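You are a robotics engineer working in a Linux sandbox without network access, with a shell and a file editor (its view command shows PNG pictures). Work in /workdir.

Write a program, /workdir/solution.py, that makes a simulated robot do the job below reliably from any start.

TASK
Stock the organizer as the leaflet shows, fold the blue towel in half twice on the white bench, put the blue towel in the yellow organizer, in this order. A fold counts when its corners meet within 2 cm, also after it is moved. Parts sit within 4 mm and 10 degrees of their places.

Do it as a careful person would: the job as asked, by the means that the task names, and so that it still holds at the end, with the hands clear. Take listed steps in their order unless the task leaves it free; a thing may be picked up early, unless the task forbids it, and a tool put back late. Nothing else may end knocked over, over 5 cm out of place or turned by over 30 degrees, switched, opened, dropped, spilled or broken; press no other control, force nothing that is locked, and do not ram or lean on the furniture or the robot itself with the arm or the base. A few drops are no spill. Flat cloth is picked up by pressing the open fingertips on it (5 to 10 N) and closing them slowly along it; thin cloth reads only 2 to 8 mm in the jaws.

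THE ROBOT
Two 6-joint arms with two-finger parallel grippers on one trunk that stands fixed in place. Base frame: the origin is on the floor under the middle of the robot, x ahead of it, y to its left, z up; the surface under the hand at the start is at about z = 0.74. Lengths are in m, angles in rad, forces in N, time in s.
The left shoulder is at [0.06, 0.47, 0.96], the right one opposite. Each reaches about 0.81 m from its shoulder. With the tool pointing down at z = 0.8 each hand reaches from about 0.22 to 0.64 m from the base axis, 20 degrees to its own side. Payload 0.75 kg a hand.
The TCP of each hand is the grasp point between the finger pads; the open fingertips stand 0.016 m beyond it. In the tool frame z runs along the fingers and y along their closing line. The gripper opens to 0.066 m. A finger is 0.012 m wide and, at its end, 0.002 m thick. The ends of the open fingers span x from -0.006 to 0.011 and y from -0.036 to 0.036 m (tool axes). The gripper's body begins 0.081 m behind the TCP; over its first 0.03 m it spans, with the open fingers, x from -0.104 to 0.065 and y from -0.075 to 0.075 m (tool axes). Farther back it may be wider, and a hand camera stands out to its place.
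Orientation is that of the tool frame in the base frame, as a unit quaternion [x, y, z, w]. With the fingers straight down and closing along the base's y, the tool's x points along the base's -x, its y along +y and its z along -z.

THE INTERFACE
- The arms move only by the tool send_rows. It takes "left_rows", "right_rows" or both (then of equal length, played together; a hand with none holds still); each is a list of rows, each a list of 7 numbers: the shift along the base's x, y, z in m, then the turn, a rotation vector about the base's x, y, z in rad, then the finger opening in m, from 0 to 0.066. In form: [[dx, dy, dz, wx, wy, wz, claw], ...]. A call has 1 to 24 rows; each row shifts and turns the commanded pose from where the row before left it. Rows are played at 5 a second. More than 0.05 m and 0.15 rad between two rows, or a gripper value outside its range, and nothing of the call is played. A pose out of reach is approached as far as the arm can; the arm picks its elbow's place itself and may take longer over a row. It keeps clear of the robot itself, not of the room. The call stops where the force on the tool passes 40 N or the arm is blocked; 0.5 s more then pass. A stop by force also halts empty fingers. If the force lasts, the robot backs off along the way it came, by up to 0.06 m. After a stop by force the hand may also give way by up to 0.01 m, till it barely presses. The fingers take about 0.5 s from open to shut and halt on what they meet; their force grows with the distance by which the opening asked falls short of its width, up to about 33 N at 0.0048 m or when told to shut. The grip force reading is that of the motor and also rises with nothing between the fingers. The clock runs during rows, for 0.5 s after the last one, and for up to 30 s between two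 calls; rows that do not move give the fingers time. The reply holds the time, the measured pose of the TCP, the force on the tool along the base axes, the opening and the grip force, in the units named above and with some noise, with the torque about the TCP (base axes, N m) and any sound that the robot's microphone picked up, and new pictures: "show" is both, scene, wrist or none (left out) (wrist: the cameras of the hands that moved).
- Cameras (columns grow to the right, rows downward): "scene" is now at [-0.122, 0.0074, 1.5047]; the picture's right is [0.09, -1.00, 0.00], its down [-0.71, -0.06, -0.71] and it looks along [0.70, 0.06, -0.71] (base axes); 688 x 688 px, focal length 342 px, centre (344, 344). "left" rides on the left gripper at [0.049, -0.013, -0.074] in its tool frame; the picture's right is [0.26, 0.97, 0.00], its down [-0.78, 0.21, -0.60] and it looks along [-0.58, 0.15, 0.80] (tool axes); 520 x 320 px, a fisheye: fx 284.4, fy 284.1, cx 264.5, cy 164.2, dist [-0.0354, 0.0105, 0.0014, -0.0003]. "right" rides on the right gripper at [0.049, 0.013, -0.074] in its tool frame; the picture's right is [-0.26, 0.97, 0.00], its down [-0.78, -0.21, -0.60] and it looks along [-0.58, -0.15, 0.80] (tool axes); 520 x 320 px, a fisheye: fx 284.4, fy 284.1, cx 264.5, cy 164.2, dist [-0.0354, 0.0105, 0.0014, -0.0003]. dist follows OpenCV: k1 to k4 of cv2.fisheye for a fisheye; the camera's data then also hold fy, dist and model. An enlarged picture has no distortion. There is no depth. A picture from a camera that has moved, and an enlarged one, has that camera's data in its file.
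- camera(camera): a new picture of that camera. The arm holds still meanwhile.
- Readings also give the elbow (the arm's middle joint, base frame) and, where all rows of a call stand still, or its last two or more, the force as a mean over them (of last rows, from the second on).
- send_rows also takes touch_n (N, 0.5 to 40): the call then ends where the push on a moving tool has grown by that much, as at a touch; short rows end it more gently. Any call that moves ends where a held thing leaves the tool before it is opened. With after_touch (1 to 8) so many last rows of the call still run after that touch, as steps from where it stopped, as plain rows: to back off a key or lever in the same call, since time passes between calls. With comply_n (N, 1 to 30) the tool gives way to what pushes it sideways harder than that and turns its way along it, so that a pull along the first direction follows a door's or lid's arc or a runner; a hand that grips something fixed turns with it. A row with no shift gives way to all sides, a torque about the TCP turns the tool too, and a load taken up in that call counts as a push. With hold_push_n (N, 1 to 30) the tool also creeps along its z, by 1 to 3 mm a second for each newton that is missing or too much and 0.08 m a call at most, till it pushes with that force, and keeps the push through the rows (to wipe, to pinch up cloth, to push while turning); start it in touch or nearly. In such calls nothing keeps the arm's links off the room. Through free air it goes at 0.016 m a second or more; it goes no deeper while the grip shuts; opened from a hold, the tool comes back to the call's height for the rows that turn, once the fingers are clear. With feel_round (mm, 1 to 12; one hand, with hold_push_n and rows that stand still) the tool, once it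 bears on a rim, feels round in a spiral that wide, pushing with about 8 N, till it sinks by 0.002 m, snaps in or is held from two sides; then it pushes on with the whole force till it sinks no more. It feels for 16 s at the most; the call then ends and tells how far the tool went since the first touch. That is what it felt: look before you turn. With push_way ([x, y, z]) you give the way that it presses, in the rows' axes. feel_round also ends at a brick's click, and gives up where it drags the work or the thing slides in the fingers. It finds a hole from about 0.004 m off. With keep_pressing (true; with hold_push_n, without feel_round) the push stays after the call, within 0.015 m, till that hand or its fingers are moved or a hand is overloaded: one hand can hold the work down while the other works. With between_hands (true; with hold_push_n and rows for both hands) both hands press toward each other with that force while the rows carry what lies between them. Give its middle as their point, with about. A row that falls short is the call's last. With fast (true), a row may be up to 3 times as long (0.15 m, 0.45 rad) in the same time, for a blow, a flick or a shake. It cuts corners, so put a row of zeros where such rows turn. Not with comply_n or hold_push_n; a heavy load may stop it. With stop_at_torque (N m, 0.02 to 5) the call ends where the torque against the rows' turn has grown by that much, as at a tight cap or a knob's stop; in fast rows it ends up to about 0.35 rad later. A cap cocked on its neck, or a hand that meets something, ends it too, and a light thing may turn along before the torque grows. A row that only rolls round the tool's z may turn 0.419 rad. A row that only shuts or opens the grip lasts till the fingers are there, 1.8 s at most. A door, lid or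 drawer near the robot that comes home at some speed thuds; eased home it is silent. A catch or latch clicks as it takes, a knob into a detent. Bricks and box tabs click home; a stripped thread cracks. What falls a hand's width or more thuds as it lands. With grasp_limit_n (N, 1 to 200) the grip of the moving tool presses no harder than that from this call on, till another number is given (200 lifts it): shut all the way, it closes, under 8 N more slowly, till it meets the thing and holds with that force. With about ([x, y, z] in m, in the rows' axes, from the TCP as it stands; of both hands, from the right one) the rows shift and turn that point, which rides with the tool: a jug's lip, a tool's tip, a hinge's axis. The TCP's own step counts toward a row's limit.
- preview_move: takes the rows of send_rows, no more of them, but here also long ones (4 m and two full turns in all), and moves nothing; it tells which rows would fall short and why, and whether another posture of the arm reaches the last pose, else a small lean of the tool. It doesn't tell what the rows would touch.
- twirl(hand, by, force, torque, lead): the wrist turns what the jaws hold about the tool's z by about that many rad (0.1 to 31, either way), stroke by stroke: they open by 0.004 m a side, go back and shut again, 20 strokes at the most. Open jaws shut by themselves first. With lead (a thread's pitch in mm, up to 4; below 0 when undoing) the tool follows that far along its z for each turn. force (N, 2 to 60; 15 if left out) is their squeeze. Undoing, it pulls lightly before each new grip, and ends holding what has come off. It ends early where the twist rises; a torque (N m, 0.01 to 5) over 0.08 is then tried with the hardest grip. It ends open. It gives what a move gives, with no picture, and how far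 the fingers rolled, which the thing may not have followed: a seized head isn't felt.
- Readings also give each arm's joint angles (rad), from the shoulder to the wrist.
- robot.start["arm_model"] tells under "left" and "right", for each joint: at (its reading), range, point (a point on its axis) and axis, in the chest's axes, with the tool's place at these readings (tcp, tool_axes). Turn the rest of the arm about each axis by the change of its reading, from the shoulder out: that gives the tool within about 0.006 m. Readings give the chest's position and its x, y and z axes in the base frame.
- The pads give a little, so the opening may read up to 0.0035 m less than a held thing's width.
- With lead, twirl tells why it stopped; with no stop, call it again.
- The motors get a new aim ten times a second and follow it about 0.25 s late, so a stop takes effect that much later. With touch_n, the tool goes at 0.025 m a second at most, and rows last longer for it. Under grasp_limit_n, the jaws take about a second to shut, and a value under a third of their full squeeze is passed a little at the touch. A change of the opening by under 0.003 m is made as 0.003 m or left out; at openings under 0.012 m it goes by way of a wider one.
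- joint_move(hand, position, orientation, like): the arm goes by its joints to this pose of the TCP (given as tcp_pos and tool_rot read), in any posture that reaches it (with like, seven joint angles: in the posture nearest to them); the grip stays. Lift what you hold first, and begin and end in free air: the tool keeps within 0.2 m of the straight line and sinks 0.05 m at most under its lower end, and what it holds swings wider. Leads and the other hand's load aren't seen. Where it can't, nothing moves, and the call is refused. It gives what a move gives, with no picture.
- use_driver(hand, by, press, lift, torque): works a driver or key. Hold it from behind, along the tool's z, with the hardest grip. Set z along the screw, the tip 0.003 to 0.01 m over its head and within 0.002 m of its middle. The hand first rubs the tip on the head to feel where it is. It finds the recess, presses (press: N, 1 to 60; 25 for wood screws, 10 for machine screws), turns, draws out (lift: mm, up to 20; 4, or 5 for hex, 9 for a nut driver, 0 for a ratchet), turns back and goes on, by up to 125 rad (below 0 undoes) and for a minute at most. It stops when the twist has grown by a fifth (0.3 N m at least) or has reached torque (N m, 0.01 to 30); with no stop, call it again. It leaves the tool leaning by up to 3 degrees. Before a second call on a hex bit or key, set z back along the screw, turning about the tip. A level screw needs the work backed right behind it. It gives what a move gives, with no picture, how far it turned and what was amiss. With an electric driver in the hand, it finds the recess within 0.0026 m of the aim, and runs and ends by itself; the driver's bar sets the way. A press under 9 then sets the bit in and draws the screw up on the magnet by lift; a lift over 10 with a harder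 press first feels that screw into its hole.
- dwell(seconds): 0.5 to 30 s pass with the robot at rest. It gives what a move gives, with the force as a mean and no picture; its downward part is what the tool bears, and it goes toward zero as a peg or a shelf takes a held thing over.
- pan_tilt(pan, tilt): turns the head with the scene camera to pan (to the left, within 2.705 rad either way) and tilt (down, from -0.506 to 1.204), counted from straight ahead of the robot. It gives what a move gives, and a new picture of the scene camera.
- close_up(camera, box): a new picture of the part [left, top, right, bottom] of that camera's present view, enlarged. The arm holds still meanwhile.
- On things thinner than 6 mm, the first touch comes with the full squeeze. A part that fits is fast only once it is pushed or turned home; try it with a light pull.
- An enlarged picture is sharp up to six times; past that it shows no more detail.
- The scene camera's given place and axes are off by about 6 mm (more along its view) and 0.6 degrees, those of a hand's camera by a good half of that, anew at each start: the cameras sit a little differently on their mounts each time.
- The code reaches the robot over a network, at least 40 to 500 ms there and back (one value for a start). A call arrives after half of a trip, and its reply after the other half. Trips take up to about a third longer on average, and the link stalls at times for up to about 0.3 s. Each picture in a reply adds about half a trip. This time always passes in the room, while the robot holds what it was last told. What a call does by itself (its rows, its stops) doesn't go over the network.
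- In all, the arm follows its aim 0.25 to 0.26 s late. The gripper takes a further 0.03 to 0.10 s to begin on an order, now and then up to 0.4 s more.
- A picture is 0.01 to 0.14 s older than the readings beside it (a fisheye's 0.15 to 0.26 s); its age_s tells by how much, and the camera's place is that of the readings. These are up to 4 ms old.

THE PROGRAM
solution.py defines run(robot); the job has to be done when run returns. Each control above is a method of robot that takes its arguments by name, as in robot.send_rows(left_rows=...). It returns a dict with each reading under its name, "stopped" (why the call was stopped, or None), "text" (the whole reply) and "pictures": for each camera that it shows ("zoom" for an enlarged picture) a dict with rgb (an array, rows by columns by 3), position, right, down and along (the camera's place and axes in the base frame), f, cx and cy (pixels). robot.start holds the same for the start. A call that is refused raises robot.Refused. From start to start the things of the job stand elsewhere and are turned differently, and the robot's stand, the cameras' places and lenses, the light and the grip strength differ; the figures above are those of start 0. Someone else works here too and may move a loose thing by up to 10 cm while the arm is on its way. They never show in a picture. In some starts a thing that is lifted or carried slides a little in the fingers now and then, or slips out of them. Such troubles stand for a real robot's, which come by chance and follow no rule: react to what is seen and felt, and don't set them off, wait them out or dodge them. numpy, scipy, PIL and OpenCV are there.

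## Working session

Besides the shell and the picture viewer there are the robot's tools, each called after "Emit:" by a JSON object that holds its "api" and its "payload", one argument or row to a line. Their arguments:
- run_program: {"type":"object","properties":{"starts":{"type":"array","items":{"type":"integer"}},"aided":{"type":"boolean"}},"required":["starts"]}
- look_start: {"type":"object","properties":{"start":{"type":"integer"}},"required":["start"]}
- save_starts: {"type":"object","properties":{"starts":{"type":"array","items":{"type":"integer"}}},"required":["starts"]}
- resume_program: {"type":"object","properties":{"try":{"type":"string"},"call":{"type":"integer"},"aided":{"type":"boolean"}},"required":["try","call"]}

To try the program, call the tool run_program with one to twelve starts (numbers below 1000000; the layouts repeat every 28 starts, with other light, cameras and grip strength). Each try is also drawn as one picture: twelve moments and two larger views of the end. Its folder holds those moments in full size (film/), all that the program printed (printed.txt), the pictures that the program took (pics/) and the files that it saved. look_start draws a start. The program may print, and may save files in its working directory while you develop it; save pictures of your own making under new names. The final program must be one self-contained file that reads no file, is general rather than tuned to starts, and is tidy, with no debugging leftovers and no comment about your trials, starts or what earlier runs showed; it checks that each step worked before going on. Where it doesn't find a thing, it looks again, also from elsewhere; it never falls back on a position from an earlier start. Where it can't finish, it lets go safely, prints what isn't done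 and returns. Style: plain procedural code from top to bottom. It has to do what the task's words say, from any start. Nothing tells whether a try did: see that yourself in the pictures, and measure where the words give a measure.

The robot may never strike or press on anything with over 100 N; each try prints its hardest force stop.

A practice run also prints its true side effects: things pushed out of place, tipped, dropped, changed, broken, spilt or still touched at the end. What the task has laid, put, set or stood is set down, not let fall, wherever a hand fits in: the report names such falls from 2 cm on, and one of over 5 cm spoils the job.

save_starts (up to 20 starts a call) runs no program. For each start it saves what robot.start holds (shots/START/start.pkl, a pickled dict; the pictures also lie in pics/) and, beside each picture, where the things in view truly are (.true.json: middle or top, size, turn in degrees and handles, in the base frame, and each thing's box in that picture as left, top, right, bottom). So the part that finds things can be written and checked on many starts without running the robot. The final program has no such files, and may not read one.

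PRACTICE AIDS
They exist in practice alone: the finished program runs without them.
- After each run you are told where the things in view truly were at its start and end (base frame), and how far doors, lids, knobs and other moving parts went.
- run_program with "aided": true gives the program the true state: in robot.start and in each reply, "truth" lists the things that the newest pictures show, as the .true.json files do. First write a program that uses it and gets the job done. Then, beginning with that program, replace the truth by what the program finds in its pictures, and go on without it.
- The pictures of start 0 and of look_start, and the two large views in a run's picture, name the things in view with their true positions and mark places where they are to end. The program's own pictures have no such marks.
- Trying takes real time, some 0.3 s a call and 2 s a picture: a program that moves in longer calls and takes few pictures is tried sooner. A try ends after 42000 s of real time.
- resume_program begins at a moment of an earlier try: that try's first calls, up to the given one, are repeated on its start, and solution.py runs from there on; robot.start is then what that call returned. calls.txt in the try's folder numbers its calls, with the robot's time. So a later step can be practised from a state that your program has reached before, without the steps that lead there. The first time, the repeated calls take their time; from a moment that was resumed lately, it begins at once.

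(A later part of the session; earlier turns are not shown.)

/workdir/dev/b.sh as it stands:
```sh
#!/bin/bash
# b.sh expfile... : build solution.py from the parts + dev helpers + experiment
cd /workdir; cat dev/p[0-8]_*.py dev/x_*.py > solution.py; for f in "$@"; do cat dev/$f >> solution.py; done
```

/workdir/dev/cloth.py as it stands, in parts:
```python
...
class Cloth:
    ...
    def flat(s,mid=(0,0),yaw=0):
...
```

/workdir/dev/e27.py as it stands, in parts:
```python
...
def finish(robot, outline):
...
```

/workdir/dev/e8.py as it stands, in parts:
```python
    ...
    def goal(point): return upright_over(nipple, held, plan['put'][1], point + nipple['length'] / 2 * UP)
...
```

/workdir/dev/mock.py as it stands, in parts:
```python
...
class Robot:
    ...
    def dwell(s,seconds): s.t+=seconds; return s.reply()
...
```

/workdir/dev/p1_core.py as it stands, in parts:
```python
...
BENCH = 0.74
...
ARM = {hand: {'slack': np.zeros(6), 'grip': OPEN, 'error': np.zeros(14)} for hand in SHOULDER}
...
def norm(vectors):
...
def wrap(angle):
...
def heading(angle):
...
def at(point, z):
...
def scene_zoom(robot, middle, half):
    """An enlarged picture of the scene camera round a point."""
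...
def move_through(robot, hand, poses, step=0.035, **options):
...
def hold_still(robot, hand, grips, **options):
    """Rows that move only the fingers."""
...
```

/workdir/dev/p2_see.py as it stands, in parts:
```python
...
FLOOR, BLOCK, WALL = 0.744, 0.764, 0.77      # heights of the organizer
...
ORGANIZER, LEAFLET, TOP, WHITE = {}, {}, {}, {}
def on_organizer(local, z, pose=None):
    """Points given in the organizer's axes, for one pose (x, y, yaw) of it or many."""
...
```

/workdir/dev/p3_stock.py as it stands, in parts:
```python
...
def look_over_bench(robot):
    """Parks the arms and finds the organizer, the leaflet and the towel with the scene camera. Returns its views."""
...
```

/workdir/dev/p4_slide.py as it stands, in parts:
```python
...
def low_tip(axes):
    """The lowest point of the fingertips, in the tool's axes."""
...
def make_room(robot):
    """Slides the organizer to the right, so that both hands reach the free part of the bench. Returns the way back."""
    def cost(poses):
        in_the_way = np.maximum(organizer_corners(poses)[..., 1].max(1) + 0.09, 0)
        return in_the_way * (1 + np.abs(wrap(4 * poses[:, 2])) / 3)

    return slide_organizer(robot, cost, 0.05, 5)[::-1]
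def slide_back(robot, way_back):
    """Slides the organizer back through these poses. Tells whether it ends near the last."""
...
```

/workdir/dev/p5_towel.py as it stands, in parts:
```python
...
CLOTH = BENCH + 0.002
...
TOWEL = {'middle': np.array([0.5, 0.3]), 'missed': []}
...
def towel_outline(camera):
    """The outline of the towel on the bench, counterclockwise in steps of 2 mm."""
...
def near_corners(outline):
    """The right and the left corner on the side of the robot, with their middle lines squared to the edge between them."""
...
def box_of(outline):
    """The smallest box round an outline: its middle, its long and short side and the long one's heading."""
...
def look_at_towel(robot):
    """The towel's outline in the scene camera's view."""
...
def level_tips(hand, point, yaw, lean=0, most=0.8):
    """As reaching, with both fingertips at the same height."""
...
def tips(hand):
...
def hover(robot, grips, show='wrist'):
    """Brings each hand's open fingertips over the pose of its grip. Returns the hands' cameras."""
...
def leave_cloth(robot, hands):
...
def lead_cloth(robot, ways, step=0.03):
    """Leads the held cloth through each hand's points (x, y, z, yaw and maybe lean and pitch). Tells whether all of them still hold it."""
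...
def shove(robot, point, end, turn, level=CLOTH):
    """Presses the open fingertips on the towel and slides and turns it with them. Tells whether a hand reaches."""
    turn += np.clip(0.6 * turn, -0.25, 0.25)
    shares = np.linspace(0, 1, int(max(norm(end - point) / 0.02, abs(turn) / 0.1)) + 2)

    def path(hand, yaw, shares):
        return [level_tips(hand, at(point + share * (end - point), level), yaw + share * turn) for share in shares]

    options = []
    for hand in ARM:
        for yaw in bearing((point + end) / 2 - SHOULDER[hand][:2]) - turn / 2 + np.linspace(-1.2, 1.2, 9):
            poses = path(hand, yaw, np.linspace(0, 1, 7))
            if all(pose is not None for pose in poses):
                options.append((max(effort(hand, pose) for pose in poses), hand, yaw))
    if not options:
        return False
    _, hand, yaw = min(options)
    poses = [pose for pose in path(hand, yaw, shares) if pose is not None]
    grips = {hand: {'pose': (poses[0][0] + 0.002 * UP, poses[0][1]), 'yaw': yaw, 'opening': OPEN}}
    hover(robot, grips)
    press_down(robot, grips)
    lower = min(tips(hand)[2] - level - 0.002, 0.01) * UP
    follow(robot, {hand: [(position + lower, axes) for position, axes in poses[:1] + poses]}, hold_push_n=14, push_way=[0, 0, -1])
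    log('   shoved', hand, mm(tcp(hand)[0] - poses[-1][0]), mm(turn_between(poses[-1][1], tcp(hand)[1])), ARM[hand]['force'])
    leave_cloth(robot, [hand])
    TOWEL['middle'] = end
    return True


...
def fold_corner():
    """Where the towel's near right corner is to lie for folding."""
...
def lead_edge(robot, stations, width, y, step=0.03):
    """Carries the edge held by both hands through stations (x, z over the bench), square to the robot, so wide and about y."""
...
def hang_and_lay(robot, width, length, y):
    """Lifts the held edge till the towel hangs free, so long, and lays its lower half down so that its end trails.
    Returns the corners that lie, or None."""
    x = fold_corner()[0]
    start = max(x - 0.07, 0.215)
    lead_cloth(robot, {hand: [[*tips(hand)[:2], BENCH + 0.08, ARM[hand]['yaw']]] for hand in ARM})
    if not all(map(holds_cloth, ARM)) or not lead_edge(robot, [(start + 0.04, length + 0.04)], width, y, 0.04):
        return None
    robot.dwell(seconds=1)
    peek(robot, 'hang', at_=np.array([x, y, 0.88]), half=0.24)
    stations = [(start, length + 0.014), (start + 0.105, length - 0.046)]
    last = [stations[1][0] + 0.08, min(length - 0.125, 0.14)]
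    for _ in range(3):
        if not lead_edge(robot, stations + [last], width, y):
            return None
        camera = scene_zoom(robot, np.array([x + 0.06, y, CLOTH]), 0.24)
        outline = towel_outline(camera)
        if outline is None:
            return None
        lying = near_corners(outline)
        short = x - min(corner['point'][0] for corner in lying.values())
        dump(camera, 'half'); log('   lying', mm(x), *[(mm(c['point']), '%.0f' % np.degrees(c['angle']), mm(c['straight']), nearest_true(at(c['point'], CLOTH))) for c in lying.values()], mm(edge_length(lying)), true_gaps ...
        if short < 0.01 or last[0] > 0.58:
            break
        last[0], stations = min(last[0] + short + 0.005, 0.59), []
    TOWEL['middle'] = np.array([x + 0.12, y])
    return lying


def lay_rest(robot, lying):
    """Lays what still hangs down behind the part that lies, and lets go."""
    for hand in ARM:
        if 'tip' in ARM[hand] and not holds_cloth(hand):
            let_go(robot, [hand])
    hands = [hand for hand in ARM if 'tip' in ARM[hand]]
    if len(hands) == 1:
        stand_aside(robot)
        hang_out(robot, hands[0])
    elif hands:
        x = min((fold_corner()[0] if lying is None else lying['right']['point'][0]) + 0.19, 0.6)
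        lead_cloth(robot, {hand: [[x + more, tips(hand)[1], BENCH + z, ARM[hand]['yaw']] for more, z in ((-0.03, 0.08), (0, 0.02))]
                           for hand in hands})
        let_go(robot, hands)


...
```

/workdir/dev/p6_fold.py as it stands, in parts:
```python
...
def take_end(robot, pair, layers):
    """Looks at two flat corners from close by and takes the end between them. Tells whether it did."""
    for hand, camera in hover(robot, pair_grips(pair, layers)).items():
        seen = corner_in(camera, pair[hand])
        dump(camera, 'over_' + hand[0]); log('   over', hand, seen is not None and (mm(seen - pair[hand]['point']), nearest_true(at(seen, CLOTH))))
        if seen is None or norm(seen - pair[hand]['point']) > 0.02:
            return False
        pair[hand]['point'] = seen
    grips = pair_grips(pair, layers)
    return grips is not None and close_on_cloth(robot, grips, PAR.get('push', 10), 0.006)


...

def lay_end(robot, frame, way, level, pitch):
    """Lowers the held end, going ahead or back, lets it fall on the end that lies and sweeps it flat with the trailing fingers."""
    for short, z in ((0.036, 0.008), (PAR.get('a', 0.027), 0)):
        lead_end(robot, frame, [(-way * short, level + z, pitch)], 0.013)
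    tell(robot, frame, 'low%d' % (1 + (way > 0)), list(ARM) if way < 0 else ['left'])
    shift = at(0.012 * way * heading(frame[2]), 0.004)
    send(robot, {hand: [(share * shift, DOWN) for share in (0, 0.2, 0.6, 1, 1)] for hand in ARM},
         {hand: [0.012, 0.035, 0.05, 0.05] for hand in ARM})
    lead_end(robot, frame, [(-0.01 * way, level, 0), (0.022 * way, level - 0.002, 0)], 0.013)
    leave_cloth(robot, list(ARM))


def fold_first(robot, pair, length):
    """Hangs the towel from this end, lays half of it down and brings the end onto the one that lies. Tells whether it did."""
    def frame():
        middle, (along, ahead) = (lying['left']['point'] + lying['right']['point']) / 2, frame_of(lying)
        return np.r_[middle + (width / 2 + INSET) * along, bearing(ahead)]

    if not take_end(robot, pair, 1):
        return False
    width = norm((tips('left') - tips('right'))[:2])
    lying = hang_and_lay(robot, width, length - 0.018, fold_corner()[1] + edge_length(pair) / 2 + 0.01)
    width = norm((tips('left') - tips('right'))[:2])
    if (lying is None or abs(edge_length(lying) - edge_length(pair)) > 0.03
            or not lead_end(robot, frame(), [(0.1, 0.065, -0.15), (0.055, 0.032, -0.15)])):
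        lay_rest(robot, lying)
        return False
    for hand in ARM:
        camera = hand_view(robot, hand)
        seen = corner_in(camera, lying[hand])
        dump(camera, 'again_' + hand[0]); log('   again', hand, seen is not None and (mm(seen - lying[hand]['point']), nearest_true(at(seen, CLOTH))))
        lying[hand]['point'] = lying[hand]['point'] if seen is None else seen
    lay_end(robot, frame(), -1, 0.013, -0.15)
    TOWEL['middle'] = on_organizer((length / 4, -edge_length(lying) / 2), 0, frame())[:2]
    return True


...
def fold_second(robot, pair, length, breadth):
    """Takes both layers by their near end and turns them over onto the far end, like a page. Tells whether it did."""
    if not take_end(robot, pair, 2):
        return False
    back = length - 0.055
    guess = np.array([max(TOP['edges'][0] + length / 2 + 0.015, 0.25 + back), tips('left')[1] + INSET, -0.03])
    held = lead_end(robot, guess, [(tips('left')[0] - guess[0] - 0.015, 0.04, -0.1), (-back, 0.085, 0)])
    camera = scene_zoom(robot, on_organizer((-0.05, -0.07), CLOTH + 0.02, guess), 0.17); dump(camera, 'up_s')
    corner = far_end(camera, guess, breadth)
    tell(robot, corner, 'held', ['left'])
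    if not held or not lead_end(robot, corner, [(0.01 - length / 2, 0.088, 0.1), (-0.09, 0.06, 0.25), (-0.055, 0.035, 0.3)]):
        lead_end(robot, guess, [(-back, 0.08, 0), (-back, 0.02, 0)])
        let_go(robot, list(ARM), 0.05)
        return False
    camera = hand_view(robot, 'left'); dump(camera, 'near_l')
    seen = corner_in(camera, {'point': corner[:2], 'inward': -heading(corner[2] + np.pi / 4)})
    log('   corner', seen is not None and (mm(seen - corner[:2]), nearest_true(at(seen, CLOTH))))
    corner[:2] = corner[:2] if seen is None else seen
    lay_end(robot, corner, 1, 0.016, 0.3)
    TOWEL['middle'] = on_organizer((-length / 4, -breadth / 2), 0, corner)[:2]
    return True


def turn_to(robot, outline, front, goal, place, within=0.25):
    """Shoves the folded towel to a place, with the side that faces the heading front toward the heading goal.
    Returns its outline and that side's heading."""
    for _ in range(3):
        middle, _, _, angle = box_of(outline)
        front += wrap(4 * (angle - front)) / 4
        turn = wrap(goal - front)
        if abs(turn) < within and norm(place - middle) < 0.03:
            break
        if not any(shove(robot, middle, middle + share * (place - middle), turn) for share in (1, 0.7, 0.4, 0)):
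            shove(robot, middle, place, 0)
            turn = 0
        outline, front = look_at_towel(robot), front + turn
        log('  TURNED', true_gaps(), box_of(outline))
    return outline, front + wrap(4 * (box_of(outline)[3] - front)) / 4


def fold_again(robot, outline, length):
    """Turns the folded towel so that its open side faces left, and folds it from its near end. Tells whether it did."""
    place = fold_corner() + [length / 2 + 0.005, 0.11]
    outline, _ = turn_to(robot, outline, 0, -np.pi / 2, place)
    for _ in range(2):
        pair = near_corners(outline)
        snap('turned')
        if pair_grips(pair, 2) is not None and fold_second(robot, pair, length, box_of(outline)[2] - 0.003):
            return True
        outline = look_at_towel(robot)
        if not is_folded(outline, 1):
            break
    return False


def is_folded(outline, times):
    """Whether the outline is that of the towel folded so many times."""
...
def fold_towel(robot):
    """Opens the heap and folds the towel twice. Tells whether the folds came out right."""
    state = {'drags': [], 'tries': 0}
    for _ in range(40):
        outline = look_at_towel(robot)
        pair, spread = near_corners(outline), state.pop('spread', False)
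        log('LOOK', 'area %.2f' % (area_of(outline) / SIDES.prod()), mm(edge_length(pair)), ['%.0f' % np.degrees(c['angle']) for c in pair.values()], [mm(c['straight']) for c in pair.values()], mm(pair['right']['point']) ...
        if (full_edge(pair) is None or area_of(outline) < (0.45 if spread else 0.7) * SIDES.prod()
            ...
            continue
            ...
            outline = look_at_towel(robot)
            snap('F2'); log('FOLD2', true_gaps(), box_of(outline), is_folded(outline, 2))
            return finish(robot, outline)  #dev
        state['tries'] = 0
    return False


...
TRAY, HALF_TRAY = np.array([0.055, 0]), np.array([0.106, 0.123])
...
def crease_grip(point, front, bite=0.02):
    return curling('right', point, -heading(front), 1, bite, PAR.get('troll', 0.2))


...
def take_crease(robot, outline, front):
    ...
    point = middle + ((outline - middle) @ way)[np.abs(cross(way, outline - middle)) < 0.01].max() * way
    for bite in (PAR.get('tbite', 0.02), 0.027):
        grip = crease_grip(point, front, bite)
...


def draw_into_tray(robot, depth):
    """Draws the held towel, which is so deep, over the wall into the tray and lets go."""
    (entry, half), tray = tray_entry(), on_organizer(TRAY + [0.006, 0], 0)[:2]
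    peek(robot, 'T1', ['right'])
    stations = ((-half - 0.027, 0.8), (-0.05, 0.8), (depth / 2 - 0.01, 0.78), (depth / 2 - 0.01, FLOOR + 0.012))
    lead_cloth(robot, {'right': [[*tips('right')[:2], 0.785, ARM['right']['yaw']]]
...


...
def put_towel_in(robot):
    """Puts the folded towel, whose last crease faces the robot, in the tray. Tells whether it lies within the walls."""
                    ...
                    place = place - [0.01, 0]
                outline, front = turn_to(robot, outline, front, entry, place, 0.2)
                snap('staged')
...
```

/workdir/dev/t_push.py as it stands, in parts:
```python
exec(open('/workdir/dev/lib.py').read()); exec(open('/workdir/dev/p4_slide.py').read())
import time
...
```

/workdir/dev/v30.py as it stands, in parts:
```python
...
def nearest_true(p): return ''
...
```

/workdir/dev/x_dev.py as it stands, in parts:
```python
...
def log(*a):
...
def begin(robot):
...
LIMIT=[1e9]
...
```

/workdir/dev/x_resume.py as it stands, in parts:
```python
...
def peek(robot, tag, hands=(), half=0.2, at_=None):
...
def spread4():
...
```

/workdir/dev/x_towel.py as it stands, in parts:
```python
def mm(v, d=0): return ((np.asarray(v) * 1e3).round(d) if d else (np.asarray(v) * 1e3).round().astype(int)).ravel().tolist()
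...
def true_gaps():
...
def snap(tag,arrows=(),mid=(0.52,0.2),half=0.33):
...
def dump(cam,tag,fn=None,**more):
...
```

```bash
cd /workdir; cp dev/p6_fold.py dev/old_p6_053.py; python3 - <<'E'
import re
p='dev/p6_fold.py'; s=open(p).read()
s=s.replace("""def lay_end(robot, frame, way, level, pitch):""","""def lay_end(robot, frame, way, last, level, pitch):""")
s=s.replace("for short, z in ((0.036, 0.008), (PAR.get('a', 0.027), 0)):","for short, z in ((last + 0.009, 0.008), (last, 0)):")
s=s.replace("lay_end(robot, frame(), -1, 0.013, -0.15)","lay_end(robot, frame(), -1, 0.022, 0.013, -0.15)")
s=s.replace("lay_end(robot, corner, 1, 0.016, 0.3)","lay_end(robot, corner, 1, 0.027, 0.016, 0.3)")
s=s.replace("PAR.get('push', 10)","10").replace("PAR.get('troll', 0.2)","0.2").replace("PAR.get('tbite', 0.02)","0.02")
s=s.replace("""def turn_to(robot, outline, front, goal, place, within=0.25):""","""def iron(robot, outline, way):
    \"\"\"Strokes the curl out of the pile of corners that points to this heading, and presses it flat.\"\"\"
    corner, yaw = outline[np.argmax(outline @ heading(way))], way - np.pi / 2
    poses = [level_tips('left', at(corner - back * heading(way), CLOTH + z), yaw) for back, z in ((0.07, 0.014), (0.045, 0.012), (0.022, 0.009))]
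    if any(pose is None for pose in poses):
        return
    hover(robot, {'left': {'pose': poses[0], 'opening': 0.02}}, None)
    move_through(robot, 'left', poses, 0.012)
    ARM['left']['tip'] = low_tip(poses[-1][1])
    log('   iron', mm(tips('left') - at(corner, BENCH)))
    hold_still(robot, 'left', [0.02] * 10, hold_push_n=10, push_way=[0, 0, -1])
    log('   ironed', mm(tips('left') - at(corner, BENCH)), true_gaps())
    ARM['left']['slack'][1] = 1
    leave_cloth(robot, ['left'])


def turn_to(robot, outline, front, goal, place, lag):""")
s=s.replace("""    \"\"\"Shoves the folded towel to a place, with the side that faces the heading front toward the heading goal.
    Returns its outline and that side's heading.\"\"\"""","""    \"\"\"Shoves the folded towel to a place, with the side that faces the heading front toward the heading goal.
    It lags behind the hand's turn by up to so much. Returns its outline and that side's heading.\"\"\"""")
s=s.replace("if abs(turn) < within and norm(place - middle) < 0.03:","if abs(turn) < 0.22 and norm(place - middle) < 0.035:")
s=s.replace("""        if not any(shove(robot, middle, middle + share * (place - middle), turn) for share in (1, 0.7, 0.4, 0)):""",
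"""        more = np.clip(0.6 * turn, -lag, lag)
        if not any(shove(robot, middle, middle + share * (place - middle), turn + more) for share in (1, 0.7, 0.4, 0)):""")
s=s.replace("turn_to(robot, outline, 0, -np.pi / 2, place)","turn_to(robot, outline, 0, -np.pi / 2, place, 0.25)")
s=s.replace("turn_to(robot, outline, front, entry, place, 0.2)","turn_to(robot, outline, front, entry, place, 0.03)")
s=s.replace("""            snap('F2'); log('FOLD2', true_gaps(), box_of(outline), is_folded(outline, 2))
            return finish(robot, outline)  #dev
""","""            snap('F2'); log('FOLD2', spread4(), true_gaps(), box_of(outline), is_folded(outline, 2))
            if is_folded(outline, 2):
                iron(robot, outline, np.pi / 4)
                return True
""")
s=s.replace("on_organizer(TRAY + [0.006, 0], 0)[:2]","on_organizer(TRAY + [0.012, 0], 0)[:2]")
s=s.replace("""    stations = ((-half - 0.027, 0.8), (-0.05, 0.8), (depth / 2 - 0.01, 0.78), (depth / 2 - 0.01, FLOOR + 0.012))""",
"""    end = min(depth / 2 - 0.01, half - 0.045)
    stations = ((-half - 0.027, 0.8), (-0.05, 0.8), (end, 0.78), (end, FLOOR + 0.014))""")
open(p,'w').write(s)
p='dev/p5_towel.py'; s=open(p).read()
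s=s.replace("    turn += np.clip(0.6 * turn, -0.25, 0.25)\n","")
old=s[s.index("    x = fold_corner()[0]\n    start = max(x - 0.07"):s.index("def lay_rest")]
new='''    x = fold_corner()[0] - 0.05
    lead_cloth(robot, {hand: [[*tips(hand)[:2], BENCH + 0.08, ARM[hand]['yaw']]] for hand in ARM})
    if not all(map(holds_cloth, ARM)) or not lead_edge(robot, [(x + 0.04, length + 0.04)], width, y, 0.04):
        return None
    robot.dwell(seconds=1)
    peek(robot, 'hang', at_=np.array([x + 0.05, y, 0.88]), half=0.24)
    if not lead_edge(robot, [(x, length + 0.014), (x + 0.105, length - 0.046), (x + 0.185, min(length - 0.125, 0.14))], width, y):
        return None
    TOWEL['middle'] = np.array([x + 0.17, y])
    camera = scene_zoom(robot, np.array([x + 0.11, y, CLOTH]), 0.24)
    outline = towel_outline(camera)
    if outline is not None: dump(camera, 'half'); log('   lying', mm(x), *[(mm(c['point']), '%.0f' % np.degrees(c['angle']), mm(c['straight']), nearest_true(at(c['point'], CLOTH))) for c in near_corners(outline).values()], true_gaps())  #dev
    return None if outline is None else near_corners(outline)


'''
s=s.replace(old,new)
open(p,'w').write(s)
p='dev/p4_slide.py'; s=open(p).read()
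s=s.replace("""        return in_the_way * (1 + np.abs(wrap(4 * poses[:, 2])) / 3)
""","""        too_far = np.maximum(poses[:, 0] + TRAY[0] * np.cos(poses[:, 2]) - 0.57, 0)
        return in_the_way * (1 + np.abs(wrap(4 * poses[:, 2])) / 3) + 0.5 * too_far
""")
open(p,'w').write(s)
E
cat > dev/e28.py <<'E'

def run(robot):
    begin(robot); LIMIT[0] = TRUTH['time'] + 480
    try:
        look_over_bench(robot); home = ORGANIZER['pose']
        back = make_room(robot)
        if not fold_towel(robot): return log('NOT FOLDED')
        outline = look_at_towel(robot); snap('ironed'); log('IRONED', spread4(), true_gaps()); LIMIT[0] += 40
        ok = put_towel_in(robot); log('IN', ok, spread4())
        if ok: log('BACK', slide_back(robot, back), mm(ORGANIZER['pose'] - home)); look_at_towel(robot); log('END', spread4(), true_gaps())
    except GiveUp as e: log('GIVEUP', e)
E
sed -i 's/if .all. in v: return fold_towel(robot)/if "all" in v: return fold_towel(robot) and finish(robot, show(robot, "ironed"))/' dev/e27.py
echo '["all3:"]' > dev/queue.json; dev/b.sh e27.py t25.py; V=0 python3 dev/mock.py 0; grep -E "PATHGAP|REACH|STOP|POSE|iron|FOLD|put" /tmp/mock/999_start0/log.txt | cut -c1-200; sed -n 1,75p dev/p3_stock.py | grep -n -A22 "^def height_map"; grep -n -A16 "^def look_over_bench" dev/p3_stock.py
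```

```text
mock ok: calls 89 sim s 160 pics 30
4       PATHGAP [845, 782, 712, 635, 561, 489, 420, 348, 274, 201, 126, 103, 84, 77, 60, 41, 42, 39] [301, 281, 794] [301, 34, 794]
8       PATHGAP [40, 40] [303, 283, 769] [303, 37, 769]
9       PATHGAP [39, 40, 41] [300, 284, 752] [302, 37, 752]
14       PATHGAP [42, 42] [320, 288, 770] [328, 40, 770]
15       PATHGAP [45, 44] [326, 284, 836] [331, 45, 836]
22       PATHGAP [68, 61, 55, 52, 46, 41, 37] [363, 267, 788] [363, 32, 788]
24       PATHGAP [38, 35] [341, 269, 777] [341, 32, 777]
26       PATHGAP [30, 31] [332, 269, 769] [332, 35, 769]
27   POSE low1 (array([ 0.13,  0.02, -0.99]), np.float64(0.13), array([0.22, 0.44, 0.68])) (array([ 0.1 ,  0.04, -0.99]), np.float64(-0.09), array([-0.07,  1.11, -0.44]))
28       PATHGAP [32, 33, 31, 29, 29] [290, 269, 767] [290, 33, 767]
30       PATHGAP [25, 25, 25, 25, 24] [294, 266, 834] [293, 39, 834]
32       PATHGAP [23, 24, 88, 156, 226, 300, 376, 455, 536, 620, 688, 755, 824] [300, 600, 930] [270, -470, 970]
36 FOLD1  (array([0.395, 0.15 ]), 0.30000001192092896, 0.16999998688697815, np.float64(1.5707963267948966)) True
69       PATHGAP [867, 811, 750, 680, 611, 544, 478, 404, 333, 264, 200, 140, 83, 40, 34, 32] [307, 156, 795] [325, 32, 795]
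73       PATHGAP [31, 32] [309, 158, 770] [327, 34, 770]
74       PATHGAP [29, 30, 32] [306, 160, 753] [327, 34, 753]
79       PATHGAP [35, 36] [326, 168, 771] [352, 38, 771]
80       PATHGAP [30, 29, 29, 30, 30, 31, 32] [249, 171, 842] [246, 45, 842]
83   POSE held (array([-0.  , -0.15, -0.99]), np.float64(-0.0), array([-0.15,  0.68,  0.75])) (array([ 0.02,  0.66, -0.75]), np.float64(0.01), array([ 1.08,  0.31, -1.37]))
83       PATHGAP [35, 36, 35, 35, 34, 33, 33, 32, 33, 33, 33] [442, 164, 791] [440, 34, 792]
86       PATHGAP [32, 38] [463, 166, 780] [460, 34, 781]
87       PATHGAP [43] [472, 166, 772] [469, 33, 773]
88   POSE low2 (array([-0.28, -0.16, -0.95]), np.float64(-0.29), array([-0.29,  1.29,  1.13])) (array([-0.08,  0.7 , -0.71]), np.float64(0.1), array([ 0.92,  0.82, -1.39]))
89       PATHGAP [47, 46, 43, 41, 40, 44, 50, 59] [516, 166, 771] [514, 32, 770]
98 FOLD2 MAX 257  (array([0.385 , 0.1135]), 0.16699999570846558, 0.15000000596046448, np.float64(1.5707963267948966)) True
103    iron [-11, -17, 14]
106    ironed [-11, -17, 14] 
111 TOP 4 ironed 0.36 [449, 368, 741, 412, 285, 764, 518, 240, 741, 595, 464, 741]
111 ironed MAX 257  (array([0.385 , 0.1135]), 0.16699999570846558, 0.15000000596046448, np.float64(1.5707963267948966))
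157 put True MAX 257
20:def height_map(but=None):
21-    """How high things stand on the bench."""
22-    gap, local = organizer_gap(MAP), in_organizer(MAP)
23-    heights = np.where((-0.005 < gap) & (gap < 0) & (local[..., 0] > -0.058), WALL, ground(MAP))
24-    behind, aside = np.moveaxis((MAP[..., :2] - LEAFLET['pose'][:2]) @ rot_z(LEAFLET['pose'][2])[:2, :2], -1, 0)
25-    heights = np.maximum(heights, BENCH + np.clip(3 * behind + 0.015, 0, 0.29) * (np.abs(aside) < 0.218))
26-    heights = np.maximum(heights, BENCH + 0.06 * TOP['towel'])
27-    for nipple in NIPPLES:
28-        if nipple is not but and nipple['state'] in ('loose', 'seated'):
29-            end = nipple['length'] / 2 * nipple['axis']
30-            offset = MAP[..., :2] - nipple['middle'][:2]
31-            along = np.clip(offset @ end[:2] / max(end[:2] @ end[:2], 1e-9), -1, 1)
32-            top = nipple['middle'][2] + abs(end[2]) + nipple['radius'] * norm(nipple['axis'][:2])
33-            heights = np.maximum(heights, top * (norm(offset - along[..., None] * end[:2]) < nipple['radius'] + 0.001))
34-    return heights.astype(np.float32)
35-
36-
37-def widened(heights, margin):
38-    return cv2.dilate(heights, cv2.getStructuringElement(cv2.MORPH_ELLIPSE, (2 * round(margin / 0.002) + 1,) * 2))
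39-
40-
41-def height_at(heights, points):
42-    cells = np.clip(np.rint((points[..., :2] - MAP[0, 0, :2]) / 0.002).astype(int), 0, np.subtract(heights.shape, 1))
234:def look_over_bench(robot):
235-    """Parks the arms and finds the organizer, the leaflet and the towel with the scene camera. Returns its views."""
236-    for hand in ARM:
237-        park(robot, hand)
238-    for middle, half in (((0.55, 0.03), 0.31), ((0.5, 0.0), 0.45), ((0.5, -0.1), 0.26)):
239-        views = [scene_look(robot, middle, half), scene_look(robot, (0.66, -0.36), 0.26), scene_look(robot, (0.38, -0.42), 0.26)]
240-        pose = find_organizer(views[0])
241-        if pose is not None and find_leaflet(views[:2]):
242-            break
243-    else:
244-        raise GiveUp('the organizer or the leaflet is not to be seen')
245-    if not in_state('seated') or organizer_gap(on_organizer(HALF_ORGANIZER * [[1, 1], [-1, -1], [1, -1], [-1, 1]], 0, pose)).max() > 0.015:
246-        place_organizer(pose)
247-    TOP['towel'] = is_blue(sample(views[0], MAP + 0.02 * UP)) & (bench_margin(MAP) > 0.03)
248-    return views
249-
250-
```

```bash
cd /workdir; dev/b.sh e28.py; python3 -c "import ast;ast.parse(open('solution.py').read())"
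```

```text
(no output)
```

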